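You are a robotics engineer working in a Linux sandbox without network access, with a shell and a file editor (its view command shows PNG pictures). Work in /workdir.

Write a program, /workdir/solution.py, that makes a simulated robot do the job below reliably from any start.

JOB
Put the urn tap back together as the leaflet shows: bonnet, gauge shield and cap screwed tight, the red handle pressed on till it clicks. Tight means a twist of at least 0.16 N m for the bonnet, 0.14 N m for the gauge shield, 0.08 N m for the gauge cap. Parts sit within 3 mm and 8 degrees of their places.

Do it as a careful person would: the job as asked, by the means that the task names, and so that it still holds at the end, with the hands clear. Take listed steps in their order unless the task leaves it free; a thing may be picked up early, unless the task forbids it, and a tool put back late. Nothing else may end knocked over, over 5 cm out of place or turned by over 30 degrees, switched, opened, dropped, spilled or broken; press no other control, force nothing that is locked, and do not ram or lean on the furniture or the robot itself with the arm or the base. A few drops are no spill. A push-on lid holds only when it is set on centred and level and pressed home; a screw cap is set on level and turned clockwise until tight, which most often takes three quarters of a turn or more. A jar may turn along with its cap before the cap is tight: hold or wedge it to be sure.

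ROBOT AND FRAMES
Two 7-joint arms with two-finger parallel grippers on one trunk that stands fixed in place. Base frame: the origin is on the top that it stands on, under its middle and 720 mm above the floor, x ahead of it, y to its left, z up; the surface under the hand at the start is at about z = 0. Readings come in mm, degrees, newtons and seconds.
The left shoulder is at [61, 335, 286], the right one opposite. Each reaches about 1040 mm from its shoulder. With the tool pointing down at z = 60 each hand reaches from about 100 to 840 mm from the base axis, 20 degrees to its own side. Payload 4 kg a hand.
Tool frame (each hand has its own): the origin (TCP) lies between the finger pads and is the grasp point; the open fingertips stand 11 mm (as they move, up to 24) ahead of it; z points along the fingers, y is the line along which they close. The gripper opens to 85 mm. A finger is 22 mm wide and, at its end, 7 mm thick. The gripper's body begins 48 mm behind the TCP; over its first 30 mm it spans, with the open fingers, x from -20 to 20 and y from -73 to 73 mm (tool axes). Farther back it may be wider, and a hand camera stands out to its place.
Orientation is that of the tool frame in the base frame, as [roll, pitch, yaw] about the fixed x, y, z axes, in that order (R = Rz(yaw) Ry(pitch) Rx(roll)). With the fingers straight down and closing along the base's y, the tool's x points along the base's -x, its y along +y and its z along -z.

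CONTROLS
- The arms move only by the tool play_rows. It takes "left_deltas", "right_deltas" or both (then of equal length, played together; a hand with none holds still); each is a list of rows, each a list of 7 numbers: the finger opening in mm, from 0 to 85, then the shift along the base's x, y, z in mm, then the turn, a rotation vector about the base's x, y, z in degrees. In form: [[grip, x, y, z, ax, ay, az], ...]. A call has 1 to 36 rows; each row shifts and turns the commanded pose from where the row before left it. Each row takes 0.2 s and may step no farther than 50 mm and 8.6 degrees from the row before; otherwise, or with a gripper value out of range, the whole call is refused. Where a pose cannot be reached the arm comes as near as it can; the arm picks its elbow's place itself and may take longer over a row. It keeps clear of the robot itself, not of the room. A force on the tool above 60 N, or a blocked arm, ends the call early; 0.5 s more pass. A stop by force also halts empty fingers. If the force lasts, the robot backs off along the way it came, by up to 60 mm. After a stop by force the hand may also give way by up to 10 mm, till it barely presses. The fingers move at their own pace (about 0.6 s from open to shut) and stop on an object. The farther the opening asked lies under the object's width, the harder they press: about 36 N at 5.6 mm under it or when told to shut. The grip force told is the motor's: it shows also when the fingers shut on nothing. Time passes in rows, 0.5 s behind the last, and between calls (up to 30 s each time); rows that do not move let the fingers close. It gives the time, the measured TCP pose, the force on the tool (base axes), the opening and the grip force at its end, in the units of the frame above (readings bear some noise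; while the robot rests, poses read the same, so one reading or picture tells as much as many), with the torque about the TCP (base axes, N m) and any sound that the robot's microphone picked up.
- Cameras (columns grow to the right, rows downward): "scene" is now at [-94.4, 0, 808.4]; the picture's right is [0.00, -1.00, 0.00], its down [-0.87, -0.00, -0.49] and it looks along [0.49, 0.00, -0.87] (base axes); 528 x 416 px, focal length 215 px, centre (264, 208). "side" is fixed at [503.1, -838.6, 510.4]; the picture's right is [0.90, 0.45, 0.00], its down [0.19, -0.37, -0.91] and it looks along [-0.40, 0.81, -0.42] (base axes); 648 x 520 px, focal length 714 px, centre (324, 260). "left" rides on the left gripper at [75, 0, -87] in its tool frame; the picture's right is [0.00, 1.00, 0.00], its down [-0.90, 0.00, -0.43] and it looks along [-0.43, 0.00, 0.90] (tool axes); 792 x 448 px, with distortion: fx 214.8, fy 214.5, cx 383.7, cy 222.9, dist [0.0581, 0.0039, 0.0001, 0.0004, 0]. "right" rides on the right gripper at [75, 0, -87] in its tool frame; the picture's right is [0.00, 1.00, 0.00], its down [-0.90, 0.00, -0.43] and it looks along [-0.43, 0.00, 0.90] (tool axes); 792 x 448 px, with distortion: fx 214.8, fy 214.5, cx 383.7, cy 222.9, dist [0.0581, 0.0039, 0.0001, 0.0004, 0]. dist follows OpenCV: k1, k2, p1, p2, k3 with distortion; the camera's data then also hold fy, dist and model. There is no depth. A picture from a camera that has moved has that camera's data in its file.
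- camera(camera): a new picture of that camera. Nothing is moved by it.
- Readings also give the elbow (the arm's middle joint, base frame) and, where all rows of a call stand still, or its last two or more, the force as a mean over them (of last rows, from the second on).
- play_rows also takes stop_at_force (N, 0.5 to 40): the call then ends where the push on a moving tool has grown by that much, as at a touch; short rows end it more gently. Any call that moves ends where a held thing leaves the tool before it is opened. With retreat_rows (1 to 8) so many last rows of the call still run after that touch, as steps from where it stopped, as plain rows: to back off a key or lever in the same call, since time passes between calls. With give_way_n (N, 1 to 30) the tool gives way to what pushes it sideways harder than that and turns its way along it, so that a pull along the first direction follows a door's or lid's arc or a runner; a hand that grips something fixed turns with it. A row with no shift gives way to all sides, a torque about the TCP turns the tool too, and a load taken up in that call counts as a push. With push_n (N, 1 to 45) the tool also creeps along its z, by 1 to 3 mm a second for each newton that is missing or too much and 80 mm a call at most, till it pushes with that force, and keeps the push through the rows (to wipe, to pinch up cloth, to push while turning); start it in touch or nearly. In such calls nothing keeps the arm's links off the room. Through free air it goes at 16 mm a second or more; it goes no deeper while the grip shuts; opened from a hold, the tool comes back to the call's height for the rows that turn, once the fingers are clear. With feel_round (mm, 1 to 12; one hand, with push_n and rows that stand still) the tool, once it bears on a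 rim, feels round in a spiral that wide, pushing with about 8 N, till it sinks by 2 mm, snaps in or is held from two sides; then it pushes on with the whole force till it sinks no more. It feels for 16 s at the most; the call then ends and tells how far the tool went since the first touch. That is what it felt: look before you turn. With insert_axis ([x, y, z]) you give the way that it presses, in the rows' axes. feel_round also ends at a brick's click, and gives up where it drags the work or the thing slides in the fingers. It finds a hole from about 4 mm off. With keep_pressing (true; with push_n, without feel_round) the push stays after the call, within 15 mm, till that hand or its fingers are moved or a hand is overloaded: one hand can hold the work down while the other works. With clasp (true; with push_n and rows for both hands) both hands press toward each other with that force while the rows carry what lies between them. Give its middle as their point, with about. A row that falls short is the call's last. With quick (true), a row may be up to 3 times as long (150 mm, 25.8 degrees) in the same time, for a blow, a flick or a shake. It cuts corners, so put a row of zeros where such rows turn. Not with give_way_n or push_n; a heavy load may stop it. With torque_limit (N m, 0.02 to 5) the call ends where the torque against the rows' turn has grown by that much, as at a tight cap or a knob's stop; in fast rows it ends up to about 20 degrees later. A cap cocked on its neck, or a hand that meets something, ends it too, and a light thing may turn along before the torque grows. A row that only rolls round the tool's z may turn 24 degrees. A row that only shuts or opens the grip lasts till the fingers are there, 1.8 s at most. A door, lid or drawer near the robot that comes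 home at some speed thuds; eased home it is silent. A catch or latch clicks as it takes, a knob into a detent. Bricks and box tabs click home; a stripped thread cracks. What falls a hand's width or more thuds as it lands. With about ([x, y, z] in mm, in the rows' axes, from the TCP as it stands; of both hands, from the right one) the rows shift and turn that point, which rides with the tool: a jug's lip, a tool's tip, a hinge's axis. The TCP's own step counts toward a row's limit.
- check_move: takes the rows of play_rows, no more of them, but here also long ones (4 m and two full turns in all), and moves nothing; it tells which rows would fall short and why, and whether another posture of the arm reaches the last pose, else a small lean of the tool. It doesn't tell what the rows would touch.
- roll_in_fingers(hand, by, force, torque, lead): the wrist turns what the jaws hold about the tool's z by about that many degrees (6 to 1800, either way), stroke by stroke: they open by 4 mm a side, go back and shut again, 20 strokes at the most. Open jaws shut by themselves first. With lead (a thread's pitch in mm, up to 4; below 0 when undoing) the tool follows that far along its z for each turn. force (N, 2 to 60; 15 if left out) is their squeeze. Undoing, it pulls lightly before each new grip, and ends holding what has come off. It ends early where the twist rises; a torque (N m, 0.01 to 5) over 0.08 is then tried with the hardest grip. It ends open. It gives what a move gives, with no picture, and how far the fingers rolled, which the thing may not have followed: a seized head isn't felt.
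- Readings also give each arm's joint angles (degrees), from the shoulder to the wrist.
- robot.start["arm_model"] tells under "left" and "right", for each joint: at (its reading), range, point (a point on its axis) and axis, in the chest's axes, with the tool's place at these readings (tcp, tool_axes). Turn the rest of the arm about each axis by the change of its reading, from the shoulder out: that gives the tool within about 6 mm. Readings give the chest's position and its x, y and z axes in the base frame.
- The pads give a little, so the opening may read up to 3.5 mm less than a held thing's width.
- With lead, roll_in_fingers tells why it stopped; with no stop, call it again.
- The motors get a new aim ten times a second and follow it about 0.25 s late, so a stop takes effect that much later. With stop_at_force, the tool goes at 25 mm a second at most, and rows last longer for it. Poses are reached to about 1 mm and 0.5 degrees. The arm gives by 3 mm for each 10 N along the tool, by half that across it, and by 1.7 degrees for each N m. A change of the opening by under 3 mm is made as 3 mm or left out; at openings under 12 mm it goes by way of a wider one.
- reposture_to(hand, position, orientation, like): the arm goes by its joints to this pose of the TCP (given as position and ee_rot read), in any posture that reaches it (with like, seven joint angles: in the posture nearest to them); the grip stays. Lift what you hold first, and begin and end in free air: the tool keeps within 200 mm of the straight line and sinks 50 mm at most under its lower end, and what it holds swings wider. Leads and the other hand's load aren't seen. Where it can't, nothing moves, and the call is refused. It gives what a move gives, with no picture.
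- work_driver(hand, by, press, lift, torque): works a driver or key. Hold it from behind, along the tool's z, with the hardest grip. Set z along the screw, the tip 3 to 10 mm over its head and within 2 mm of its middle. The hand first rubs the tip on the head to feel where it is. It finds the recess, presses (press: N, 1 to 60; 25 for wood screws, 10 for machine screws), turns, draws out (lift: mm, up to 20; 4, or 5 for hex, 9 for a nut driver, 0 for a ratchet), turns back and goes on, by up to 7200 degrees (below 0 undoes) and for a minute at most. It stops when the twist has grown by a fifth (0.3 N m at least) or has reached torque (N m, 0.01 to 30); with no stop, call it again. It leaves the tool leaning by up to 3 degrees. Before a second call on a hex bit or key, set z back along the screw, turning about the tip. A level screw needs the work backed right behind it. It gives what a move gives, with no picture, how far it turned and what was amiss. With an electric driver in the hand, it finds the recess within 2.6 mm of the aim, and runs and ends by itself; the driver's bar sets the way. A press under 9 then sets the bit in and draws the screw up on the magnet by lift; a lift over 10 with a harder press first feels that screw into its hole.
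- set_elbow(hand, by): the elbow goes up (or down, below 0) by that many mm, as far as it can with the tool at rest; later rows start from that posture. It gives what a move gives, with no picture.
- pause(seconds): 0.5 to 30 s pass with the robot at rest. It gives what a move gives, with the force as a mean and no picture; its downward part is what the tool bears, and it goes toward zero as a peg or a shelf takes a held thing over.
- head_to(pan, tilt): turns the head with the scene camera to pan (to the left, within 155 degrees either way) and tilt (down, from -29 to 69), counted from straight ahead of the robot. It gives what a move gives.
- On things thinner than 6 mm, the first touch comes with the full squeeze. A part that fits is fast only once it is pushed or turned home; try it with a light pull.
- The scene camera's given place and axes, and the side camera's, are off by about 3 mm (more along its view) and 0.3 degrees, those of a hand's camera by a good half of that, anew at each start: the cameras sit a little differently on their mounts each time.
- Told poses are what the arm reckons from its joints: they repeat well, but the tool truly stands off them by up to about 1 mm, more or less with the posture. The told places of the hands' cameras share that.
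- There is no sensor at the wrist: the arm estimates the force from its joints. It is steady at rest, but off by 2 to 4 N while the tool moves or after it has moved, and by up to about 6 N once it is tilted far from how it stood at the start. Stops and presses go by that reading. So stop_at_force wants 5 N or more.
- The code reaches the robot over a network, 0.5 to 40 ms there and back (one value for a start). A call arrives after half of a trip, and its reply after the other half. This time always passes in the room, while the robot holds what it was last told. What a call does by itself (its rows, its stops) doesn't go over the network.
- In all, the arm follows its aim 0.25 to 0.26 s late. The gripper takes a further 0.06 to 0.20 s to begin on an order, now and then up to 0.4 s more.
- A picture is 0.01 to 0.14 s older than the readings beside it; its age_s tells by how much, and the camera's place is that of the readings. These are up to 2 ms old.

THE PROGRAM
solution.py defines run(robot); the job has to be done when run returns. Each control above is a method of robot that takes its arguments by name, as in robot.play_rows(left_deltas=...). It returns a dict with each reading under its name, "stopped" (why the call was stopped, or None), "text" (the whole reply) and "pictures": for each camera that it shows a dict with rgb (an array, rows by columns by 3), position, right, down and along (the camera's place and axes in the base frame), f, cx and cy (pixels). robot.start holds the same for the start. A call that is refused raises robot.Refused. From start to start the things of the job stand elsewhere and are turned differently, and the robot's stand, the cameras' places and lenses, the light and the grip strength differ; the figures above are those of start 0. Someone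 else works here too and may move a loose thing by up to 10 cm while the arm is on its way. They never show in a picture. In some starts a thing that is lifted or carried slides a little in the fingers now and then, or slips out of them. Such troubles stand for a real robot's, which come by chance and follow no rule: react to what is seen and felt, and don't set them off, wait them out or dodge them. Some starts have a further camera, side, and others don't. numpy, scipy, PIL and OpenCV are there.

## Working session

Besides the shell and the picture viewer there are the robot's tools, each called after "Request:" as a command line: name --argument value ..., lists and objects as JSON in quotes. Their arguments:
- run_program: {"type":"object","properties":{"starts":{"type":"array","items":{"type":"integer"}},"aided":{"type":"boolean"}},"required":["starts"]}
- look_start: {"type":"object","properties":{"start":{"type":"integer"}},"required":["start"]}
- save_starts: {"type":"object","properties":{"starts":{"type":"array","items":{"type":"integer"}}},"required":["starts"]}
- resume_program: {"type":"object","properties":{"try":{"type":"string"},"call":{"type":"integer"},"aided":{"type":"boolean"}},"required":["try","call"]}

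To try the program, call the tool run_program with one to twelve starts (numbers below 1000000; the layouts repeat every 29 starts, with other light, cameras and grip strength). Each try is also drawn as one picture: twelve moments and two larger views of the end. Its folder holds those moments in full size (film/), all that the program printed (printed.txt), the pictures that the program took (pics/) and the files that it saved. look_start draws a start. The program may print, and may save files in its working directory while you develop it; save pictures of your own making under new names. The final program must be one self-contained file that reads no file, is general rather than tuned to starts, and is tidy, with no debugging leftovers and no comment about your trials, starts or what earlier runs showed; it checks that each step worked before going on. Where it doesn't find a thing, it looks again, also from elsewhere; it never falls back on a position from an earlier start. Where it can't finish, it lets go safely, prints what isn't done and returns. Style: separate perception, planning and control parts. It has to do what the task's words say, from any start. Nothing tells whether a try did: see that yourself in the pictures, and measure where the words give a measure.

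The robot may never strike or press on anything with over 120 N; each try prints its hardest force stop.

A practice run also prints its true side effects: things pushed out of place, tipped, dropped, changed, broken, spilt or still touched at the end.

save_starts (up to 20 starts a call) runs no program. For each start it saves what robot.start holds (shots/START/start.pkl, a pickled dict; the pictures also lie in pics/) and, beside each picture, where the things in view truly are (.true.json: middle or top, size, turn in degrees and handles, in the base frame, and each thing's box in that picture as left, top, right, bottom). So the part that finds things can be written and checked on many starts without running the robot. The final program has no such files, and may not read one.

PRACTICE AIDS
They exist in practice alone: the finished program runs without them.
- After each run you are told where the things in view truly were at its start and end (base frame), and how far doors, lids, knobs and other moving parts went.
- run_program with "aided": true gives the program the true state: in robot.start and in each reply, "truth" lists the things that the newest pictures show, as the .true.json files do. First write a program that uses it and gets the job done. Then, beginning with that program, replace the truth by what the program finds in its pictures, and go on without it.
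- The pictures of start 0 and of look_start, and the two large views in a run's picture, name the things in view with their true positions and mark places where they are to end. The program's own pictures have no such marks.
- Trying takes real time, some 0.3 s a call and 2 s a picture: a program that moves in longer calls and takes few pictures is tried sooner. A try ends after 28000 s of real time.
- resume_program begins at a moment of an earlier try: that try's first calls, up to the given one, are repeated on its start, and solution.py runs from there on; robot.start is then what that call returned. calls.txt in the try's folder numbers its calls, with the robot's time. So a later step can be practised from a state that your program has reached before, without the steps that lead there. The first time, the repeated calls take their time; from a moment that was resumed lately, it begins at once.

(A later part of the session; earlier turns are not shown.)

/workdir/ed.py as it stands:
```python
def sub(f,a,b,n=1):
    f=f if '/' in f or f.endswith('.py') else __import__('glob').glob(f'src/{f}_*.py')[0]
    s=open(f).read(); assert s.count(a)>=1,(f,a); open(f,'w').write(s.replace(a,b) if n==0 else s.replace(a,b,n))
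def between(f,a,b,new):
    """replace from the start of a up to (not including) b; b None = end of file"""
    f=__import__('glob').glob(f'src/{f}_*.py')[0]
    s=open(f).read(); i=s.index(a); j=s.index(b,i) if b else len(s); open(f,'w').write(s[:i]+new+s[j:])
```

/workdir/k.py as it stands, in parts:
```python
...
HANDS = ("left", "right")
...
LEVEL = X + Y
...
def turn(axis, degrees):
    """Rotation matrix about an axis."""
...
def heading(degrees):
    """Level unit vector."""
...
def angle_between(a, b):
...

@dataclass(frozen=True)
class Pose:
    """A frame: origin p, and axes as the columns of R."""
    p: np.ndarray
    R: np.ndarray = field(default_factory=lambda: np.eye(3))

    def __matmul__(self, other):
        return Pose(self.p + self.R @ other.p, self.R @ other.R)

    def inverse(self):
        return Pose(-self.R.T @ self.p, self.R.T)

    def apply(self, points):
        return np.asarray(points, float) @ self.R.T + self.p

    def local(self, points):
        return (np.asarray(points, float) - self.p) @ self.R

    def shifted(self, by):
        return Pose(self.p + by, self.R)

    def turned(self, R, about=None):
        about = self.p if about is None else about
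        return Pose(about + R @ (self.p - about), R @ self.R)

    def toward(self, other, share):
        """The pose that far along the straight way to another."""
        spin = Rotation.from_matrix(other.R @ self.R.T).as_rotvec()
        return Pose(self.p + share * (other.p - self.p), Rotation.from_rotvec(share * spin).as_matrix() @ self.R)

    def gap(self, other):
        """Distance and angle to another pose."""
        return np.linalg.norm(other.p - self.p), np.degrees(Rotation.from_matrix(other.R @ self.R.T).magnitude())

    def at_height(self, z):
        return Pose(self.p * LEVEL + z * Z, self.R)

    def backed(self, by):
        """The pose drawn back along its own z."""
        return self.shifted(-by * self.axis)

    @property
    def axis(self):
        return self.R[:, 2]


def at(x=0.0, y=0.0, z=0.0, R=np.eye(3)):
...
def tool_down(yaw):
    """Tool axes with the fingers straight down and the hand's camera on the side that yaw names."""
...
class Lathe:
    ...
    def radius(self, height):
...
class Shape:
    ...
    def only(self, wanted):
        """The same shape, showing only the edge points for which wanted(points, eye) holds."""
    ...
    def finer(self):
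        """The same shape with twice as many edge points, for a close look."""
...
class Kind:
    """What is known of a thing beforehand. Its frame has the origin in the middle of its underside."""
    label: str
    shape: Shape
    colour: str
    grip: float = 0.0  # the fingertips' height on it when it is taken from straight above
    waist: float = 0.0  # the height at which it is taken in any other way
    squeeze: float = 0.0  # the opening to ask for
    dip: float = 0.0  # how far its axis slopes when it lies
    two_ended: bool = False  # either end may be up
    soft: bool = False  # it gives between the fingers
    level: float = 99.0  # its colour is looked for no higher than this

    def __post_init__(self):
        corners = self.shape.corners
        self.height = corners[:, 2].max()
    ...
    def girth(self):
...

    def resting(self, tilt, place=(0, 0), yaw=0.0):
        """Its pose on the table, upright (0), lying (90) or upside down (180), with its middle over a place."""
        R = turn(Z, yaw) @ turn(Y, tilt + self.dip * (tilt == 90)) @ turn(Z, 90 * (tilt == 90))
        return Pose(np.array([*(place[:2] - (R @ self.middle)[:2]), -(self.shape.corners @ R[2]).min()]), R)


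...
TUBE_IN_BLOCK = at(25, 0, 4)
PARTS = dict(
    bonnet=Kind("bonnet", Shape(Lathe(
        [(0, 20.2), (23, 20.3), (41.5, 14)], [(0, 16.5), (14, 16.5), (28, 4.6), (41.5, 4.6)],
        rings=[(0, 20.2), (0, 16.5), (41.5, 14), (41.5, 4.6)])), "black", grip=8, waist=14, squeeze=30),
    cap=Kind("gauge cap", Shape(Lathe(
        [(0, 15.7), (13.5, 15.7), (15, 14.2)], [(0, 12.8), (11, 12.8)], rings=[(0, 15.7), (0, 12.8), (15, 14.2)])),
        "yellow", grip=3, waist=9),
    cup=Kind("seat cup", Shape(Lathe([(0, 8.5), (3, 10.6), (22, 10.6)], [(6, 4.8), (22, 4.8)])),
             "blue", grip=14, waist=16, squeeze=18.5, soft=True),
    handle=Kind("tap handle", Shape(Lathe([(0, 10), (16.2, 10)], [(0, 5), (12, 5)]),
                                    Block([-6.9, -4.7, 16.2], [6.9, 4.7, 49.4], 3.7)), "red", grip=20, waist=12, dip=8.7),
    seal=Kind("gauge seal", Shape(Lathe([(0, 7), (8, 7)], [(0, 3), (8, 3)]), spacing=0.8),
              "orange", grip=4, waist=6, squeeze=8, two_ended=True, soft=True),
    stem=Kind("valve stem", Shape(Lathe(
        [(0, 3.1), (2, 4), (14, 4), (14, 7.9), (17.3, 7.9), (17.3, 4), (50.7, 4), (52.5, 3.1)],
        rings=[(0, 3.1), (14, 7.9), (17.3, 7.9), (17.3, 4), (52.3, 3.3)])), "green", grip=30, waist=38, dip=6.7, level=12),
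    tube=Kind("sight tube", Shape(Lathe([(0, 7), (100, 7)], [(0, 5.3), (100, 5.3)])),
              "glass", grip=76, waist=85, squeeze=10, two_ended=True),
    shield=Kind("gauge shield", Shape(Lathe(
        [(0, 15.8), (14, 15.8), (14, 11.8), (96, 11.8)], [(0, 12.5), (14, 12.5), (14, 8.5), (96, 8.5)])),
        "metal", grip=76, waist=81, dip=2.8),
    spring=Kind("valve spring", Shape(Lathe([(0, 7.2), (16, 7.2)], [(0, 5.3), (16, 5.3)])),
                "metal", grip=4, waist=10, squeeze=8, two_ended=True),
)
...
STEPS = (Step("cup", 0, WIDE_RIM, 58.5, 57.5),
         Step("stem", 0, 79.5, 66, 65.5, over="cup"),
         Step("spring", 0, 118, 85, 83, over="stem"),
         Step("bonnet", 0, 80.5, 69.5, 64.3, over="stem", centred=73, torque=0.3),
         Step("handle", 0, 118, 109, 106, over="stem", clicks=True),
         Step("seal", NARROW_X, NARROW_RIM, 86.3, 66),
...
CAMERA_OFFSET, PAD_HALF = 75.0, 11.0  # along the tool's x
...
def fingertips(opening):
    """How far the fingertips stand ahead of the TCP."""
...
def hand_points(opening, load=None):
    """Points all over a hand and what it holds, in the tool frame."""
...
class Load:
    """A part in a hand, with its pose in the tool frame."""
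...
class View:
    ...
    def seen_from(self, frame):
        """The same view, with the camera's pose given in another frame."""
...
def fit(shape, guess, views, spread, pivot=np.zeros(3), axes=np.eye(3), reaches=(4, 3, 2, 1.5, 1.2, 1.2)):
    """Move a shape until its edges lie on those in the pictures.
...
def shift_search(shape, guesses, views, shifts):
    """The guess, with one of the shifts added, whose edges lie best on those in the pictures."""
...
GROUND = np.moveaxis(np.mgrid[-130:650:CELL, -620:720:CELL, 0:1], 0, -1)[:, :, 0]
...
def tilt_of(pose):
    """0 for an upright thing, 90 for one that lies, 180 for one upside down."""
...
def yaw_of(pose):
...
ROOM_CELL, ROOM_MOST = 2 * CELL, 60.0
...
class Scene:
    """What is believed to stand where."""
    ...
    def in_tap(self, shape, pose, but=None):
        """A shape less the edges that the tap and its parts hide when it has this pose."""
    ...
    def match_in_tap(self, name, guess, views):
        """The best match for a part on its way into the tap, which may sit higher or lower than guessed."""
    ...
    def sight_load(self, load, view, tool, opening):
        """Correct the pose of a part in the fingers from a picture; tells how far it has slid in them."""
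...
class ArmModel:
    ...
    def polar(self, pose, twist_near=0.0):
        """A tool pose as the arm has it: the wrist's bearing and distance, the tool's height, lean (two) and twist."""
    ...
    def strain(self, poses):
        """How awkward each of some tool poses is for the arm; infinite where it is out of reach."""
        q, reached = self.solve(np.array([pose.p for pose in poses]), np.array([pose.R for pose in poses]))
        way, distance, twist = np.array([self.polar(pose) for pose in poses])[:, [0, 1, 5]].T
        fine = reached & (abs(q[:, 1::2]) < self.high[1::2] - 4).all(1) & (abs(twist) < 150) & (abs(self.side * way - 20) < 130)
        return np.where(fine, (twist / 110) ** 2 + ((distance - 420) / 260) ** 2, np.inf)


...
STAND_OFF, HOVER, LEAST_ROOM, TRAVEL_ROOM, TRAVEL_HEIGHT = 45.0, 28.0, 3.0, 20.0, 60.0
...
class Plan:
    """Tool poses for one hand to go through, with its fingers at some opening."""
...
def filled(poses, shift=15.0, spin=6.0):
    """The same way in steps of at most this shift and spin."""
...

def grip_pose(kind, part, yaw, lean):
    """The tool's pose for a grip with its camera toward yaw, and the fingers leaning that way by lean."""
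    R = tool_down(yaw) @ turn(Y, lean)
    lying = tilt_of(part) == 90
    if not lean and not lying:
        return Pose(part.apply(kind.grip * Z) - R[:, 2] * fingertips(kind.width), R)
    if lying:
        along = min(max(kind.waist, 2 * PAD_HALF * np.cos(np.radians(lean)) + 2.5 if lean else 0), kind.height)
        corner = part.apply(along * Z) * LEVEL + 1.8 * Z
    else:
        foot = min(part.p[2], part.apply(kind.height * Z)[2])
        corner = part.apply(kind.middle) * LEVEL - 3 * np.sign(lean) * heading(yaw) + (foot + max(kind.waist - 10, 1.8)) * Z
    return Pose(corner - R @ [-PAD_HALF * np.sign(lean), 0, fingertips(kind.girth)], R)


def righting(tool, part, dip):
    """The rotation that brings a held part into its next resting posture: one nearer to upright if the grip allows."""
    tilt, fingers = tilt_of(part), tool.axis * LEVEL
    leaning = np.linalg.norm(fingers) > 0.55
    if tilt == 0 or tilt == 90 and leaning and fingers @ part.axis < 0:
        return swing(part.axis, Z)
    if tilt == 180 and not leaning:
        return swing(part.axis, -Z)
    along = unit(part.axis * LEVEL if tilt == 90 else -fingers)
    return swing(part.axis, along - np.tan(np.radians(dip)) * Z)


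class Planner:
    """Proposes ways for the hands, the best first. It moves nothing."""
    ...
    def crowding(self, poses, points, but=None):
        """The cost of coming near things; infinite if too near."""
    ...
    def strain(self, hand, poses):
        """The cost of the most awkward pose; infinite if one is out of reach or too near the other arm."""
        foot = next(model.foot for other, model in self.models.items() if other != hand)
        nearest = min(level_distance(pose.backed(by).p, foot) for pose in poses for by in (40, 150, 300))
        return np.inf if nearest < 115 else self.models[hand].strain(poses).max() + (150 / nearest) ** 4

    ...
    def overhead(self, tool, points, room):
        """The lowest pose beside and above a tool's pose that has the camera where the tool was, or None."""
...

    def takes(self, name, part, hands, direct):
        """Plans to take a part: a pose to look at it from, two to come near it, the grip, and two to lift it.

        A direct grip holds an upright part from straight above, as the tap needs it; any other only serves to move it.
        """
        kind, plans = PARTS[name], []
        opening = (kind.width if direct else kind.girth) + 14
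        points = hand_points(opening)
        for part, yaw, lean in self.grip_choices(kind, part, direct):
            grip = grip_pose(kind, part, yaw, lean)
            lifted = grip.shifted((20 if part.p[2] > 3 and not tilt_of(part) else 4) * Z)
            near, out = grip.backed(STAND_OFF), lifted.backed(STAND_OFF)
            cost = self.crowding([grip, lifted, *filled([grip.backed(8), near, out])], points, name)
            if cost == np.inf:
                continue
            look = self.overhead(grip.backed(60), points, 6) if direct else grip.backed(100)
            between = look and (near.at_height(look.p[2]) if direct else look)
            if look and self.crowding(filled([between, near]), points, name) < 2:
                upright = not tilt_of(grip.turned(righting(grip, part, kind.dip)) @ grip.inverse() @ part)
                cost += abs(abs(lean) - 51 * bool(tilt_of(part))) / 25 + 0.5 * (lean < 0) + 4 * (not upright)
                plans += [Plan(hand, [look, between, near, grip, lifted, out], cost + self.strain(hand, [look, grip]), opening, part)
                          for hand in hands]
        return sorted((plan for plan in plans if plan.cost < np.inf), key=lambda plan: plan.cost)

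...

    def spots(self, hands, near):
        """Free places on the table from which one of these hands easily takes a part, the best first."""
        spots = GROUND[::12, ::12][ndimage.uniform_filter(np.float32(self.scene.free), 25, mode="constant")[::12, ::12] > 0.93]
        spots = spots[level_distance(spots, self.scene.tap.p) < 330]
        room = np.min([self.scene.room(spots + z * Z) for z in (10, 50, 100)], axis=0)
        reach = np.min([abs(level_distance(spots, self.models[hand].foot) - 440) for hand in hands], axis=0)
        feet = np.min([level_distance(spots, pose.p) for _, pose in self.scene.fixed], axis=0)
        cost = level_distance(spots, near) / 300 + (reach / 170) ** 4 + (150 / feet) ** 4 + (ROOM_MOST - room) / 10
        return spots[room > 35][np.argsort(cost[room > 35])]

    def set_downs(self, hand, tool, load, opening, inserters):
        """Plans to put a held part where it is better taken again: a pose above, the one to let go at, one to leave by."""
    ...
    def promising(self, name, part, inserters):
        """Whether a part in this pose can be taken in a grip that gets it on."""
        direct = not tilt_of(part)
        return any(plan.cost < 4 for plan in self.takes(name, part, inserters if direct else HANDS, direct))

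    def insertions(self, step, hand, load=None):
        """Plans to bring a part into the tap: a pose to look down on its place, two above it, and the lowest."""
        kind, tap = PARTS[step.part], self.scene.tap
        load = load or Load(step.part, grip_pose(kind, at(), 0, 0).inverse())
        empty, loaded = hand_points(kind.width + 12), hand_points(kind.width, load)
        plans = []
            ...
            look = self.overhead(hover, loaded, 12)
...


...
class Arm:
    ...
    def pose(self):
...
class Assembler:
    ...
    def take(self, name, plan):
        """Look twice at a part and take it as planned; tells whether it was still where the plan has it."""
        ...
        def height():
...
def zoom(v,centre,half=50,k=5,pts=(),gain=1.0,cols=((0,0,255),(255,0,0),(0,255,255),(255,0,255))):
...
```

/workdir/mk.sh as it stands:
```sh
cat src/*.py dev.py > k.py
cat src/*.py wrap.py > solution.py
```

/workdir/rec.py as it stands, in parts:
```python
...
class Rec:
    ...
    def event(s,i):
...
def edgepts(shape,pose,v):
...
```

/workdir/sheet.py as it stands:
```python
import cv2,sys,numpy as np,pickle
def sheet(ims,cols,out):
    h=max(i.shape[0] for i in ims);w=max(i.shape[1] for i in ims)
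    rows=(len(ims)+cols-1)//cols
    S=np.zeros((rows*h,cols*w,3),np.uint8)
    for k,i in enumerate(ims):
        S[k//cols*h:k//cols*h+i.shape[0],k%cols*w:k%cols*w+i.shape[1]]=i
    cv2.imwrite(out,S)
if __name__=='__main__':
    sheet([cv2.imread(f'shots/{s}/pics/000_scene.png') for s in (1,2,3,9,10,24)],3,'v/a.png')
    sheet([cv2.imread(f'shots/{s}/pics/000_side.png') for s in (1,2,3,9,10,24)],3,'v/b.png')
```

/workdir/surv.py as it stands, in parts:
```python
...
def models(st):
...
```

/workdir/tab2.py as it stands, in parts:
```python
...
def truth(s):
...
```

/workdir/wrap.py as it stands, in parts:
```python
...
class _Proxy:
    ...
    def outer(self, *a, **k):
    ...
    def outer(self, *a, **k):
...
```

```bash
cd /workdir && python - <<'E'
from ed import *
sub('c','''    waist: float = 0.0  # the height at which it is taken in any other way
''','''    waists: tuple = ()  # the heights at which it can be taken in any other way, the best first
''')
between('c','    @property\n    def girth','    def resting','''    def girth(self, height):
        """Across it at a height."""
        return 2 * self.shape.corners[abs(self.shape.corners[:, 2] - height) < 9, 0].max(
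            initial=self.shape.pieces[0][0].radius(height))

    @property
    def width(self):
        """Across it where it is taken from straight above."""
        return self.girth(self.waists[0]) if self.round else 2 * self.shape.pieces[1][0].high[1]

''')
for a,b in (('waist=14,','waists=(14,),'),('waist=9)','waists=(9,))'),('waist=16,','waists=(16,),'),('waist=12,','waists=(12, 42),'),('waist=6,','waists=(6,),'),
            ('waist=38,','waists=(38,),'),('waist=85,','waists=(85, 50),'),('waist=81,','waists=(81, 55, 7),'),('waist=10,','waists=(10,),')): sub('c',a,b)
between('i','def grip_pose','def righting','''@dataclass(frozen=True)
class Grip:
    """A way to take a part that has some pose."""
    kind: Kind
    part: Pose
    yaw: float  # where the camera is
    lean: float = 0.0  # of the fingers, that way
    roll: float = 0.0  # of the fingers, to the side
    waist: float = 0.0  # where on the part; none for a grip from straight above, as the tap needs it

    @property
    def opening(self):
        return (self.kind.girth(self.waist) if self.waist else self.kind.width) + (9 if self.roll else 14)

    @property
    def tool(self):
        kind, part, rolled = self.kind, self.part, turn(heading(self.yaw), self.roll)
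        R = rolled @ tool_down(self.yaw) @ turn(Y, self.lean)
        if not self.waist:
            return Pose(part.apply(kind.grip * Z) - R[:, 2] * fingertips(kind.width), R)
        if tilt_of(part) == 90:
            least = (2 * PAD_HALF * np.cos(np.radians(self.lean)) + 2.5) * (self.lean != 0 and self.waist == kind.waists[0])
            middle = part.apply(min(max(self.waist, least), kind.height) * Z)
            depth = middle[2] - 1.8 - abs(rolled[2, :2]).max() * (self.opening / 2 + 8)
            corner = middle - depth / rolled[2, 2] * rolled[:, 2]
        else:
            foot = min(part.p[2], part.apply(kind.height * Z)[2])
            corner = part.apply(kind.middle) * LEVEL - 3 * np.sign(self.lean) * heading(self.yaw)
            corner += (foot + max(self.waist - 10, 1.8)) * Z
        return Pose(corner - R @ [-PAD_HALF * np.sign(self.lean), 0, fingertips(kind.girth(self.waist))], R)

    @property
    def cost(self):
        """Of a grip that is less sure, or after which the part cannot be stood up."""
        if not self.waist:
            return 0.0
        upright = not tilt_of(self.part.turned(righting(self.tool, self.part, self.kind.dip)))
        return (abs(abs(self.lean) - 51 * (upright and tilt_of(self.part) > 0)) / 25 + 0.5 * (self.lean < 0)
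                + 5 * (not upright) + 2 * bool(self.roll) + 2 * (self.waist != self.kind.waists[0]))


def top_grips(kind, part):
    """Grips on an upright part from straight above."""
    yaws = np.arange(0, 360, 15) if kind.round else yaw_of(part) + np.array([0, 180])
    return [Grip(kind, part, yaw) for yaw in yaws if not tilt_of(part)]


def side_grips(kind, part, thorough):
    """Grips that only serve to move a part or to stand it up: the usual ones, or all."""
    if tilt_of(part) != 90:
        leans = (-45, 45) if tilt_of(part) else (-25, 1, 15, 30, 45, 60)
        choices = product([part], range(0, 360, 15), range(-59, 72, 10) if thorough else leans, [0], kind.waists[:1])
        return [Grip(kind, *choice) for choice in choices]
    ends = [part] + [part.turned(turn(part.R[:, 0], 180), part.apply(kind.middle))] * kind.two_ended
    ways = (range(-60, 71, 10), (-14, 0, 14), kind.waists) if thorough else ((-50, -40, 0, 40, 50, 60), [0], kind.waists[:1])
    grips = [Grip(kind, *choice) for choice in product(ends, yaw_of(part) + np.array([0, 180]), *ways)]
    return [grip for grip in grips if not grip.roll or grip.part.apply(grip.waist * Z)[2] > 10]


''')
sub('i','''    tilt, fingers = tilt_of(part), tool.axis * LEVEL
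    leaning = np.linalg.norm(fingers) > 0.55
    if tilt == 0 or tilt == 90 and leaning and fingers @ part.axis < 0:
''','''    tilt, fingers = tilt_of(part), tool.axis * LEVEL
    leaning = np.linalg.norm(fingers) > 0.55
    if tilt == 0 or tilt == 90 and fingers @ part.axis < -0.55:
''')
between('i','    def takes','    def spots','''    def takes(self, name, grips, hands):
        """Plans to take a part: a pose to look at it from, two to come near it, the grip, and two to lift it."""
        plans = []
        for grip in grips:
            tool, points = grip.tool, hand_points(grip.opening)
            lifted = tool.shifted((20 if grip.part.p[2] > 3 and not tilt_of(grip.part) else 4) * Z)
            near, out = tool.backed(STAND_OFF), lifted.backed(STAND_OFF)
            cost = self.crowding([tool, lifted, *filled([tool.backed(8), near, out])], points, name)
            if cost == np.inf:
                continue
            look = tool.backed(100) if grip.waist else self.overhead(tool.backed(60), points, 6)
            between = look and (look if grip.waist else near.at_height(look.p[2]))
            if look and self.crowding(filled([between, near]), points, name) < 2:
                plans += [Plan(hand, [look, between, near, tool, lifted, out], cost + grip.cost + self.strain(hand, [look, tool]),
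                               grip.opening, grip.part) for hand in hands]
        return sorted((plan for plan in plans if plan.cost < np.inf), key=lambda plan: plan.cost)

''')
sub('i','''        direct = not tilt_of(part)
        return any(plan.cost < 4 for plan in self.takes(name, part, inserters if direct else HANDS, direct))''','''        grips, hands = (side_grips(PARTS[name], part, False), HANDS) if tilt_of(part) else (top_grips(PARTS[name], part), inserters)
        return any(plan.cost < 4 for plan in self.takes(name, grips, hands))''')
sub('i','grip_pose(kind, at(), 0, 0).inverse()','Grip(kind, at(), 0).tool.inverse()')
sub('i','''        return np.inf if nearest < 115 else self.models[hand].strain(poses).max() + (150 / nearest) ** 4''','''        return self.models[hand].strain(poses).max() + (150 / nearest) ** 4''')
sub('i','''"""The cost of the most awkward pose; infinite if one is out of reach or too near the other arm."""''','''"""The cost of the most awkward pose, and of coming near the other arm; infinite if one is out of reach."""''')
sub('h','(abs(twist) < 150) & (abs(self.side * way - 20) < 130)','(abs(twist) < 165) & (abs(self.side * way - 10) < 145)')
sub('h','(twist / 110) ** 2 + ((distance - 420) / 260) ** 2','(twist / 110) ** 2 + (twist / 150) ** 12 + (way / 120) ** 12 + ((distance - 420) / 260) ** 2')
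E
cat > mc.py <<'E'
from k import *
from tab2 import truth
import t22
A=t22.A; taps=pickle.load(open('v/taps.pkl','rb')); base=t22.scene(7)
def scene(s):
    T,O=truth(s); sc=Scene([A[h].foot for h in HANDS])
    sc.tap=t22.scene(24).tap if s==24 else Pose(*taps[s])
    L=np.array(T['leaflet']['centre']); 
    if L[1]<-500: L=sc.tap.p+[223,-48,0]
    x,y=GROUND[::2,::2,0],GROUND[::2,::2,1]
    h=np.where((abs(x-L[0])<110)&(abs(y-L[1])<215),np.clip(10+1.4*(x-L[0]+110),45,280),0)
    off=sc.tap.p[:2]-[230,-11]
    h=np.maximum(h,45*((x-off[0]>190)&(x-off[0]<400)&(y-off[1]<-375))); h=np.maximum(h,45*((x<330)&(y-off[1]>430)&(x>30)&(s!=24)))
    sc.clutter=(ndimage.distance_transform_edt(np.arange(0,345,ROOM_CELL)>=h[...,None])-1)*ROOM_CELL
    sc.free=(np.kron(h,np.ones((2,2)))==0)[:GROUND.shape[0],:GROUND.shape[1]]&(GROUND[...,0]>-40)&(GROUND[...,1]<400)
    for n,k in PARTS.items():
        c=np.array(T[n]['centre'],float)
        if n=='tube':
            R=turn(Z,T[n]['yaw']); sc.block=Pose(c*LEVEL-R@[25,0,0],R); sc.loose[n]=sc.block@TUBE_IN_BLOCK
        else: sc.loose[n]=k.resting(90*(T[n]['tilt']>45),c,T[n]['yaw']-90)
    return sc
def desc(p):
    g=p.poses[3] if len(p.poses)>3 else p.poses[1]; pol=A[p.hand].polar(g)
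    return '%s c%.1f w%.0f d%.0f tw%.0f l%.0f r%.0f'%(p.hand[0],p.cost,pol[0],pol[1],pol[5],angle_between(g.axis,-Z),57*g.R[2,1])
def dry(sc,verbose=False,only=None):
    P=Planner(sc,A); outs=[]
    for step in STEPS:
        n=step.part; k=PARTS[n]; bad=False
        if not only or n in only:
          I={h:P.insertions(step,h) for h in HANDS}; ins=[h for h in HANDS if I[h]]
          out=n+' %s ins:'%sc.loose[n].apply(k.middle)[:2].round()+''.join(h[0] for h in ins); bad=not ins
          for it in range(4):
            D=P.takes(n,top_grips(k,sc.loose[n]),ins)
            if D: out+=' | direct(%d) '%len(D)+desc(D[0]); bad|=D[0].cost>4.5; break
            D=P.takes(n,side_grips(k,sc.loose[n],False),HANDS)
            if not D or D[0].cost>9: D=P.takes(n,side_grips(k,sc.loose[n],True),HANDS); out+=' WIDE'; bad=True
            if not D: out+=' | NONE'; break
            p=D[0]; out+=' | take(%d) '%len(D)+desc(p)
            load=Load(n,p.poses[3].inverse()@p.part); del sc.loose[n]
            q=next(P.set_downs(p.hand,p.poses[5],load,p.opening-14,ins),None)
            if not q: out+=' NO SETDOWN'; bad=True; break
            out+=' down %s t%d'%(q.part.p[:2].round(),tilt_of(q.part)); sc.loose[n]=q.part
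          if bad or verbose: outs.append(out)
        sc.loose.pop(n,None); sc.fitted[n]=sc.tap@at(step.x,0,step.home)
    return outs
if __name__=='__main__':
    for s in map(int,sys.argv[1:]):
        t=time.time()
        for o in dry(scene(s)): print(s,o,flush=True)
E
sh mk.sh; (timeout 570 python mc.py 0 1 2 3 4 5 6 7 8 9 10 11 12 13 > o1.txt 2>&1 &  timeout 570 python mc.py 14 16 17 18 19 20 21 22 23 24 25 26 27 28 > o2.txt 2>&1; wait); cat o1.txt o2.txt
```

```text
1 handle [143. 291.] ins:lr WIDE | take(8) l c4.5 w-77 d293 tw-36 l51 r14 down [410. 340.] t0 | direct(2) l c0.6 w2 d350 tw42 l0 r0
2 handle [137.  74.] ins:lr WIDE | take(48) r c4.3 w57 d523 tw-25 l42 r-14 down [140. 100.] t0 | direct(2) r c0.7 w79 d437 tw-22 l0 r0
3 handle [134. 112.] ins:lr WIDE | take(6) r c9.0 w77 d434 tw64 l10 r0 down [125. 141.] t90 | take(3) l c3.7 w9 d255 tw-138 l60 r0 down [170. 160.] t0 | direct(2) r c1.6 w77 d502 tw94 l0 r0
4 shield [181.  39.] ins:lr WIDE | take(21) r c9.3 w71 d390 tw106 l10 r0 down [143. 208.] t90 | take(2) l c2.8 w-81 d414 tw-12 l40 r0 down [140. 130.] t0 | direct(22) r c0.4 w80 d467 tw-5 l0 r0
5 handle [ 83. 202.] ins:lr WIDE | take(16) r c4.0 w82 d326 tw-8 l42 r-14 down [170. 160.] t0 | direct(2) r c1.2 w77 d502 tw32 l0 r0
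6 bonnet [83. 71.] ins:lr | direct(1) r c8.2 w87 d402 tw-162 l0 r0
6 seal [ 302. -302.] ins:lr WIDE | NONE
12 handle [160. 375.] ins:lr WIDE | take(20) l c3.7 w2 d308 tw-34 l42 r14 down [500. 310.] t0 | direct(1) l c1.6 w-3 d441 tw6 l0 r0
13 handle [100. -85.] ins:lr WIDE | take(34) l c7.4 w-78 d426 tw-105 l10 r0 down [  67. -190.] t90 | take(5) l c1.6 w-69 d356 tw-54 l40 r0 down [  80. -170.] t0 | direct(1) l c1.4 w-88 d500 tw-5 l0 r0
14 handle [111. -56.] ins:lr WIDE | take(6) r c9.8 w75 d552 tw158 l61 r-14 down [200. 100.] t0 | direct(3) r c0.6 w72 d452 tw19 l0 r0
17 bonnet [ 91. -50.] ins:lr | direct(1) l c6.5 w-85 d381 tw-155 l0 r0
17 handle [250. 139.] ins:lr WIDE | take(38) r c6.1 w70 d463 tw-23 l10 r0 down [247. 148.] t90 | take(8) r c1.8 w84 d315 tw-37 l40 r0 down [ 170. -110.] t0 | direct(2) l c0.7 w-76 d453 tw-57 l0 r0
19 shield [124.   2.] ins:lr WIDE | take(3) r c10.5 w81 d441 tw55 l24 r-14 down [247. 171.] t90 | take(16) r c2.2 w102 d446 tw-89 l40 r0 down [170. 130.] t0 | direct(21) r c0.4 w77 d473 tw-2 l0 r0
22 handle [105.  47.] ins:lr WIDE | take(5) r c8.0 w83 d426 tw-4 l10 r0 down [214. 142.] t90 | take(7) l c1.3 w2 d328 tw47 l50 r0 down [410. 310.] t0 | direct(3) l c1.0 w-3 d351 tw22 l0 r0
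24 handle [306. 489.] ins:r | take(7) l c5.8 w35 d297 tw70 l0 r0 down [ 134. -134.] t90 | take(3) r c1.6 w72 d435 tw3 l40 r0 NO SETDOWN
24 shield [ -6. 434.] ins:lr WIDE | take(20) r c11.6 w102 d706 tw73 l17 r14 down [ 90. 134.] t90 | take(4) r c3.9 w109 d655 tw38 l40 r0 down [ 50. 160.] t0 | direct(21) r c1.0 w91 d490 tw29 l0 r0
25 seal [ 388. -356.] ins:lr WIDE | NONE
28 shield [138.  84.] ins:lr WIDE | take(38) l c4.2 w-6 d266 tw73 l51 r-14 down [200. 160.] t0 | direct(21) r c0.6 w74 d510 tw-14 l0 r0
```

```bash
cd /workdir && grep -h SIGHT_LOAD runs/033*/trace.txt | grep -v "slid 0.0" | cut -c1-200; sed -n '/=== spring/,/TROUBLE in lower/p' runs/033_start3/trace.txt | cut -c1-170 | tail -22; cat > t47.py <<'E'
from rec import *
for s in (0,7,3,2):
    R=Rec(33,s); prev=None; out=''
    for i,e in enumerate(R.events):
        if e['what']=='sight_fitted':
            sc,(step,views),_=R.event(i)
            if step.part=='seal': break
            m=sc.match_in_tap(step.part,sc.tap@at(step.x,0,step.home),views); out+=' | %s +%.2f %.2f'%(step.part,m.score,m.colour)
            if prev:
                m=sc.match_in_tap(step.part,sc.tap@at(step.x,0,step.home),prev); out+=' -%.2f %.2f'%(m.score,m.colour)
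            prev=views
    print(s,out)
E
python t47.py
```

```text
241  440.6 E31 SIGHT_LOAD 0.3s handle slid 2.6 held [13.3  0.   4.8] ax [-26.2  -0.   50.9] | [187.1  88.9  40.7] tilt 103 yaw -15 TRUE [185.0, 88.0, 42.0] tilt 99 (n241)
268  488.1 E35 SIGHT_LOAD 0.3s handle slid 4.0 held [-9.6  0.1 29.5] ax [ 45.7   0.  -34.6] | [197.8 120.1  48.6] tilt 93 yaw -18 TRUE [195.0, 121.0, 48.0] tilt 94 (n268)
273  496.3 E36 SIGHT_LOAD 0.3s handle slid 16.6 held [-17.7   0.1  39.3] ax [ 36.9   0.  -43.8] | [171.7 161.7  46.2] tilt 13 yaw -48 TRUE [168.0, 159.0, 57.0] tilt 1 (n273)
 96  153.2 E11 SIGHT_LOAD 0.2s stem slid 5.9 held [-32.7   0.   51.6] ax [ 40.5  -0.  -40.5] | [ 79.8 159.4  55.2] tilt 0 yaw 30 TRUE [80.0, 159.0, 62.0] tilt 1 (n96)
128  190.4 E17 SIGHT_LOAD 0.1s stem slid 1.1 held [-0.3  0.  54.5] ax [  1.9   0.  -57.3] | [229.4 -11.6  92.3] tilt 2 yaw 14 TRUE [230.0, -11.0, 92.0] tilt 0 (n128)
189  273.2 E24 SIGHT_LOAD 0.1s spring slid 0.8 held [-0.3  0.  29. ] ax [  2.9   0.  -57.2] | [229.   -9.5  92.8] tilt 3 yaw 44 TRUE [229.0, -10.0, 93.0] tilt 0 (n189)
188  252.2 E20 SIGHT_LOAD 0.1s spring slid 5.1 held [-0.9 -0.  33.8] ax [  2.1   0.  -57.3] | [229.1 -10.4  88.5] tilt 2 yaw -1 TRUE [230.0, -11.0, 93.0] tilt 0 (n188)
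269  424.1 E35 SIGHT_LOAD 0.3s handle slid 6.9 held [-26.   -0.    4.2] ax [44.   0.  36.8] | [185.1 117.8  53.6] tilt 110 yaw 89 TRUE [184.0, 118.0, 56.0] tilt 99 (n269)
384  575.9 E51 SIGHT_LOAD 0.1s seal slid 0.6 held [ 0.3 -0.  29.1] ax [ -4.3  -0.  -57.1] | [229.9 -79.6 122.8] tilt 5 yaw 29 TRUE [231.0, -80.0, 123.0] tilt 2 (n384)
507  752.6 >> recover 
508  754.8 r play (1, array([0., 0., 0.]))  -> [ 191.7 -144.3  273.8] F [ 0.  -1.6 -2.5] w 26.0 0.0 q [23, -9, -26, 120, -4, 68, 12]   
509  756.0 r play (3, array([ 0. , -0.1, 45. ]))  -> [ 191.8 -144.4  319.2] F [ 0.3 -1.7 -2.5] w 26.0 0.2 q [23, -12, -25, 113, -5, 78, 13]   
509  756.0 >> assemble =================== seal
509  756.0 !! TROUBLE in assemble no hand can get at it
509  756.0 >> recover 
510  758.2 r play (1, array([0., 0., 0.]))  -> [ 191.8 -144.3  318.8] F [ 0.2 -1.7 -2.4] w 26.0 0.0 q [23, -11, -25, 113, -5, 77, 13]   
511  759.3 r play (3, array([ 0. , -0.1, 45. ]))  -> [ 191.2 -144.6  364.4] F [-2.2 -1.5 -1.5] w 26.0 0.1 q [23, -13, -24, 106, -5, 86, 14]   
511  759.3 >> assemble =================== seal
511  759.3 !! TROUBLE in assemble no hand can get at it
511  759.3 >> recover 
512  761.5 r play (1, array([0., 0., 0.]))  -> [ 191.2 -144.5  364. ] F [-2.3 -1.5 -1.4] w 26.0 0.1 q [23, -12, -24, 106, -5, 86, 14]   
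513  762.7 r play (3, array([ 0. , -0.1, 45. ]))  -> [ 191.8 -144.5  408.6] F [-1.4 -0.6 -2.8] w 26.0 0.0 q [22, -13, -23, 97, -5, 94, 14]   
513  762.7 >> assemble =================== seal
513  762.7 !! TROUBLE in assemble no hand can get at it
513  762.7 >> recover 
514  764.9 r play (1, array([0., 0., 0.]))  -> [ 191.6 -144.6  408.8] F [-1.1 -0.6 -2.7] w 26.0 0.0 q [22, -12, -23, 97, -5, 94, 14]   
515  766.0 r play (3, array([ 0. , -0.1, 45. ]))  -> [ 191.3 -144.7  454.2] F [-1.7 -2.6 -2.1] w 26.0 0.0 q [22, -12, -23, 88, -4, 102, 14]   
515  766.0 >> assemble =================== seal
515  766.0 !! TROUBLE in assemble no hand can get at it
517  773.3 r play (26, array([ 109.8, -529.8,    0. ]))  -> [ 301.  -674.2  453.6] F [-1.  -1.8 -2.1] w 26.0 0.0 q [-37, 16, 28, 62, -8, 104, 7]   
518  775.8 r play (10, array([   0. ,    0. , -124.4]))  -> [ 301.4 -674.4  329.5] F [-0.8 -1.5 -1.3] w 26.0 0.0 q [-36, 16, 26, 85, -7, 81, 7]   
0  | cup +0.73 0.67 | stem +0.70 0.65 -0.13 0.00 | spring +0.44 0.28 -0.42 0.21 | bonnet +0.82 0.64 -0.18 0.04 | handle +0.75 0.99 -0.21 0.00
7  | cup +0.61 0.60 | stem +0.67 0.59 -0.20 0.00 | spring +0.48 0.27 -0.43 0.03 | bonnet +0.68 0.79 -0.20 0.04 | handle +0.75 0.97 -0.16 0.08
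3  | cup +0.69 0.60 | stem +0.82 0.69 -0.23 0.00 | spring +0.55 0.28 -0.48 0.03 | bonnet +0.71 0.83 -0.28 0.05 | handle +0.70 0.93 -0.15 0.00 | handle +0.74 0.97 -0.75 0.97
2  | cup +0.70 0.62 | stem +0.57 0.68 -0.15 0.00 | spring +0.59 0.33 -0.39 0.05
```

```bash
cd /workdir && cat > t48.py <<'E'
from rec import *
ims=[]
for s,i in ((0,31),(0,35),(0,36),(2,11),(3,20),(3,35)):
    R=Rec(33,s); sc,(load,v,tool,op),e=R.event(i)
    before=load.pose; sc.sight_load(load,v,tool,op); k=load.kind
    ims.append(zoom(v,(tool@before).apply(k.middle),60,4,[edgepts(k.shape,tool@before,v),edgepts(k.shape,tool@load.pose,v)],cols=((0,255,255),(255,0,0))))
cv2.imwrite('v/a.png',np.vstack([np.hstack(ims[:3]),np.hstack(ims[3:])]))
E
python t48.py
```

```text
(no output)
```

View /workdir/v/a.png

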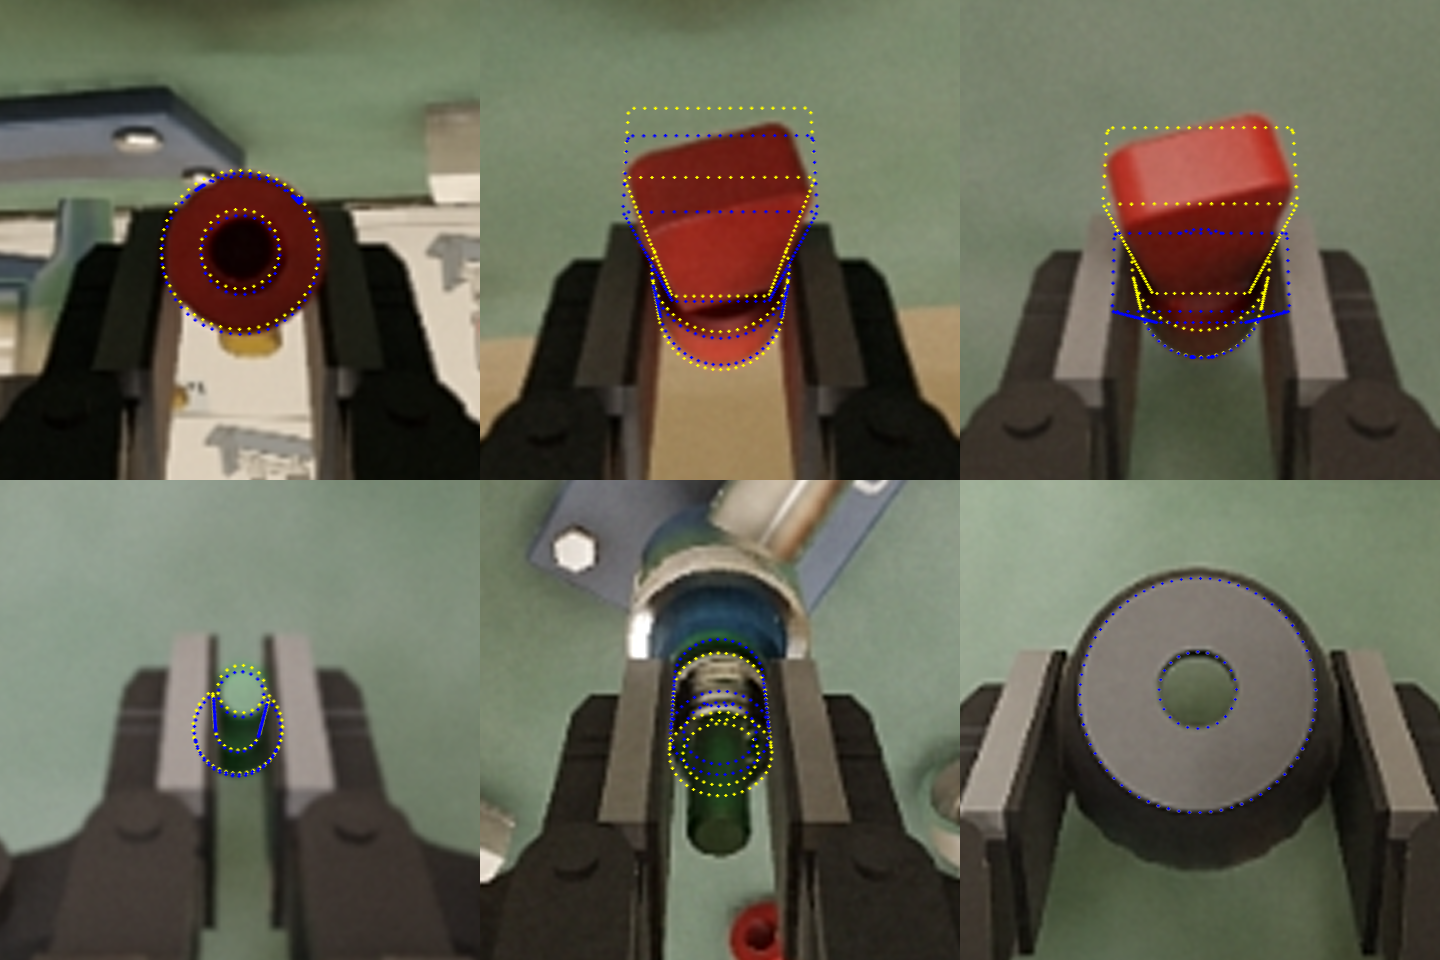

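```bash
cd /workdir && python - <<'E'
from ed import *
between('g','    def sight_load',None,'''    def sight_load(self, load, view, tool, opening):
        """Correct the pose of a part in the fingers if a picture clearly shows it elsewhere; tells whether it does."""
        held, kind, view = load.pose, load.kind, view.seen_from(tool)
        shape = self.in_tap(kind.shape, tool @ held).finer()
        if kind.soft:
            shape = shape.only(lambda points, eye: abs(held.apply(points)[:, 1]) < 0.3 * opening)
        pads, axes = fingertips(opening) * Z, np.column_stack([np.cross(Y, held.axis), Y, held.axis])

        def best(guesses, shifts, slack):
            if not kind.round:
                guesses = [guess.turned(turn(guess.axis, angle)) for guess in guesses for angle in range(-16, 17, 8)]
            guess = shift_search(shape, guesses, [view], shifts)
            return fit(shape, guess, [view], (0.4, 0.3, slack, 0.3, 1.5 * slack, 4 * (not kind.round)), guess.local(pads), axes,
                       reaches=(2, 1.5, 1.2))

        there = best([held], np.zeros((1, 3)), 0.5)
        moved = best([held.turned(turn(Y, angle), pads) for angle in (range(-12, 13, 3) if kind.long else [0])],
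                     np.outer(np.arange(-16, 16.1, 0.5), -tool.R[2]), 1.0)
        self.dbg = there, moved
        slid = moved.score > there.score + 0.2 and moved.evidence > 1.5 * there.evidence and moved.score > 0.5
        if slid:
            load.pose = moved.pose
        return slid
''')
E
sh mk.sh; cat > t49.py <<'E'
from rec import *
def events(run,starts):
    for s in starts:
        R=Rec(run,s); bad=False
        for i,e in enumerate(R.events):
            if e['what']=='sight': bad=False
            if e['what']=='sight_load':
                if not bad: yield s,i,R
                bad|=e['result']>0
if __name__=='__main__':
  rows={}
  for s,i,R in events(33,map(int,sys.argv[1:])):
    sc,(load,v,tool,op),e=R.event(i); P=load.pose; out=''
    for d in (0,-3,3):
        load.pose=P.shifted(d*tool.R[2]); r=sc.sight_load(load,v,tool,op); t,m=sc.dbg
        out+=' | %s %.2f %.2f e%.1f'%('S' if r else '-',t.score,m.score,np.linalg.norm(m.pose.apply(load.kind.shape.corners)-P.apply(load.kind.shape.corners),axis=1).max())
    rows.setdefault(load.name,[]).append('%d/%-2d l%2.0f'%(s,i,angle_between(P.axis,-Z))+out)
  for n in rows: print(n); print('\n'.join(rows[n]))
E
python t49.py 0 3 7
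```

```text
cup
0/3  l 0 | - 0.75 0.72 e0.8 | S 0.04 0.72 e0.8 | S 0.46 0.72 e0.8
0/4  l 0 | - 0.66 0.73 e0.7 | S 0.11 0.73 e0.7 | S 0.29 0.73 e0.7
0/6  l 0 | - 0.83 0.84 e0.7 | S 0.25 0.84 e0.7 | S 0.12 0.84 e0.7
3/3  l 0 | - 0.92 0.89 e1.1 | - 0.87 0.89 e1.1 | S 0.68 0.89 e1.1
3/4  l 0 | - 0.77 0.78 e1.0 | S 0.20 0.78 e1.0 | - 0.59 0.78 e1.0
3/6  l 0 | - 0.79 0.78 e0.9 | S 0.05 0.78 e0.9 | S 0.13 0.78 e0.9
7/3  l 0 | - 0.84 0.80 e0.4 | S 0.04 0.80 e0.4 | - 0.66 0.80 e0.4
7/4  l 0 | - 0.63 0.65 e0.2 | S 0.16 0.65 e0.2 | S 0.40 0.65 e0.2
7/6  l 0 | - 0.86 0.86 e0.2 | S 0.24 0.86 e0.2 | - 0.74 0.86 e0.2
stem
0/10 l 0 | - 0.58 0.58 e0.6 | S 0.31 0.57 e0.8 | S 0.31 0.58 e0.6
0/11 l 0 | - 0.51 0.25 e7.8 | - 0.32 0.36 e15.2 | S 0.17 0.51 e1.0
0/13 l 0 | - 0.48 0.48 e0.5 | S 0.29 0.57 e1.3 | - 0.31 0.48 e0.5
3/10 l 0 | - 0.48 0.43 e1.7 | - 0.28 0.39 e1.4 | - 0.17 0.44 e1.9
3/11 l 0 | - 0.53 0.26 e13.7 | - 0.31 0.26 e15.1 | - 0.19 0.27 e7.4
3/13 l 0 | - 0.51 0.50 e0.8 | - 0.18 0.41 e3.6 | - 0.36 0.50 e0.8
7/10 l 0 | - 0.37 0.45 e0.9 | - 0.26 0.45 e0.7 | - 0.17 0.44 e1.3
7/11 l 0 | - 0.49 0.28 e2.0 | - 0.28 0.26 e14.4 | - 0.16 0.28 e2.0
7/13 l 0 | - 0.47 0.41 e17.2 | - 0.29 0.39 e16.6 | - 0.34 0.36 e14.5
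7/14 l 0 | - 0.49 0.58 e1.1 | S 0.32 0.59 e1.0 | S 0.18 0.51 e0.9
7/15 l 0 | - 0.54 0.54 e0.5 | S 0.28 0.56 e0.7 | S 0.16 0.56 e0.7
7/17 l 0 | - 0.38 0.37 e0.4 | - 0.63 0.34 e9.0 | - 0.37 0.37 e0.4
spring
0/17 l 0 | - 0.70 0.69 e1.0 | S 0.48 0.69 e1.0 | - 0.51 0.69 e1.0
0/18 l 0 | - 0.66 0.70 e0.9 | - 0.52 0.70 e0.9 | S 0.41 0.71 e1.0
0/20 l 0 | - 0.59 0.65 e1.4 | - 0.45 0.65 e1.4 | S 0.43 0.65 e1.4
3/17 l 0 | - 0.59 0.58 e0.4 | - 0.54 0.58 e0.4 | S 0.34 0.58 e0.4
3/18 l 0 | - 0.73 0.73 e0.5 | - 0.56 0.73 e0.5 | S 0.51 0.73 e0.5
3/20 l 0 | - 0.60 0.73 e5.2 | - 0.61 0.59 e19.7 | S 0.37 0.73 e5.2
3/26 l 0 | - 0.59 0.59 e0.2 | - 0.48 0.62 e1.6 | - 0.50 0.62 e1.6
3/27 l 0 | - 0.74 0.81 e0.7 | S 0.44 0.78 e0.5 | S 0.57 0.81 e0.7
3/29 l 0 | - 0.63 0.73 e1.1 | - 0.56 0.73 e1.1 | S 0.51 0.73 e1.1
7/21 l 0 | - 0.48 0.54 e0.8 | - 0.42 0.54 e0.8 | - 0.39 0.54 e0.8
7/22 l 0 | - 0.55 0.46 e2.3 | - 0.45 0.46 e2.3 | - 0.37 0.46 e2.3
7/24 l 0 | - 0.54 0.57 e1.2 | - 0.59 0.57 e1.2 | - 0.53 0.55 e1.2
bonnet
0/24 l 0 | - 0.73 0.73 e0.2 | - 0.71 0.73 e0.2 | - 0.59 0.73 e0.2
0/25 l 0 | - 0.76 0.76 e0.2 | - 0.73 0.76 e0.2 | - 0.56 0.76 e0.2
0/27 l 0 | - 0.71 0.65 e0.7 | - 0.68 0.65 e0.7 | - 0.60 0.67 e0.4
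3/35 l45 | - 0.99 0.99 e0.4 | - 0.94 0.99 e0.4 | S 0.73 0.99 e0.4
3/36 l45 | - 0.98 0.98 e0.3 | - 0.94 0.98 e0.3 | S 0.74 0.98 e0.3
3/39 l 0 | - 0.83 0.83 e0.4 | - 0.83 0.83 e0.4 | S 0.60 0.83 e0.4
3/40 l 0 | - 0.81 0.81 e0.4 | - 0.79 0.81 e0.4 | - 0.62 0.81 e0.4
3/42 l 0 | - 0.73 0.73 e0.6 | - 0.75 0.73 e0.6 | - 0.55 0.73 e0.6
7/28 l 0 | - 0.78 0.78 e0.7 | - 0.76 0.78 e0.7 | - 0.62 0.78 e0.7
7/29 l 0 | - 0.77 0.77 e0.7 | - 0.78 0.77 e0.7 | - 0.61 0.77 e0.7
7/31 l 0 | - 0.64 0.65 e0.8 | - 0.67 0.67 e1.0 | S 0.28 0.65 e0.8
handle
0/31 l149 | S 0.56 0.83 e2.8 | - 0.08 0.45 e7.8 | S 0.15 0.72 e8.1
0/35 l59 | S 0.26 0.80 e6.2 | S 0.05 0.79 e6.1 | S 0.39 0.70 e6.4
0/39 l 0 | - 0.69 0.51 e3.4 | - 0.27 0.39 e3.0 | - 0.33 0.52 e3.6
0/40 l 0 | - 0.79 0.79 e0.8 | - 0.77 0.85 e2.1 | - 0.71 0.86 e1.0
0/42 l 0 | - 0.84 0.81 e0.5 | - 0.79 0.82 e0.6 | - 0.84 0.76 e3.4
3/46 l59 | - 0.71 0.71 e0.5 | S 0.15 0.71 e0.5 | S 0.23 0.71 e0.5
3/47 l59 | - 0.67 0.69 e0.5 | - 0.57 0.69 e0.5 | - 0.55 0.68 e0.3
3/50 l 0 | - 0.67 0.69 e0.3 | - 0.68 0.75 e0.9 | - 0.52 0.70 e0.4
3/51 l 0 | - 0.78 0.79 e0.3 | - 0.76 0.88 e0.9 | - 0.75 0.80 e0.4
3/53 l 0 | - 0.85 0.85 e0.5 | - 0.85 0.92 e0.8 | - 0.80 0.85 e0.3
3/57 l 1 | - 0.78 0.70 e1.5 | - 0.75 0.70 e1.5 | - 0.70 0.70 e1.4
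3/58 l 1 | - 0.74 0.69 e1.6 | - 0.76 0.69 e1.6 | - 0.71 0.69 e1.6
3/60 l 1 | - 0.73 0.68 e2.5 | - 0.76 0.68 e1.6 | - 0.67 0.67 e1.6
7/35 l119 | - 0.52 0.62 e7.7 | S 0.40 0.69 e9.2 | S 0.29 0.54 e6.6
7/39 l59 | - 0.81 0.61 e3.1 | - 0.84 0.89 e1.7 | - 0.69 0.69 e4.8
7/40 l59 | - 0.78 0.87 e1.6 | S 0.38 0.85 e1.4 | S 0.61 0.87 e1.7
7/43 l 0 | - 0.58 0.63 e1.1 | - 0.44 0.48 e3.1 | - 0.50 0.58 e1.1
7/44 l 0 | - 0.79 0.86 e0.9 | - 0.73 0.76 e3.8 | - 0.72 0.86 e1.3
7/46 l 0 | - 0.93 0.73 e2.8 | - 0.67 0.71 e3.8 | - 0.71 0.73 e3.1
seal
0/46 l 0 | - 0.51 0.49 e0.9 | - 0.36 0.49 e0.9 | - 0.45 0.49 e0.9
0/47 l 0 | - 0.55 0.45 e1.0 | - 0.26 0.45 e1.0 | - 0.44 0.45 e1.0
0/49 l 0 | - 0.60 0.61 e1.1 | - 0.61 0.61 e1.1 | - 0.56 0.51 e0.8
3/64 l 0 | - 0.52 0.50 e1.4 | - 0.09 0.50 e1.4 | - 0.52 0.50 e1.4
3/65 l 0 | - 0.48 0.48 e0.3 | - 0.25 0.48 e0.3 | - 0.49 0.48 e0.3
3/67 l 0 | - 0.83 0.82 e0.2 | S 0.16 0.82 e0.2 | - 0.53 0.69 e0.2
7/50 l 0 | - 0.48 0.57 e0.8 | S 0.17 0.57 e0.8 | - 0.43 0.57 e0.8
7/51 l 0 | - 0.43 0.49 e0.7 | - 0.26 0.49 e0.7 | - 0.43 0.49 e0.7
```

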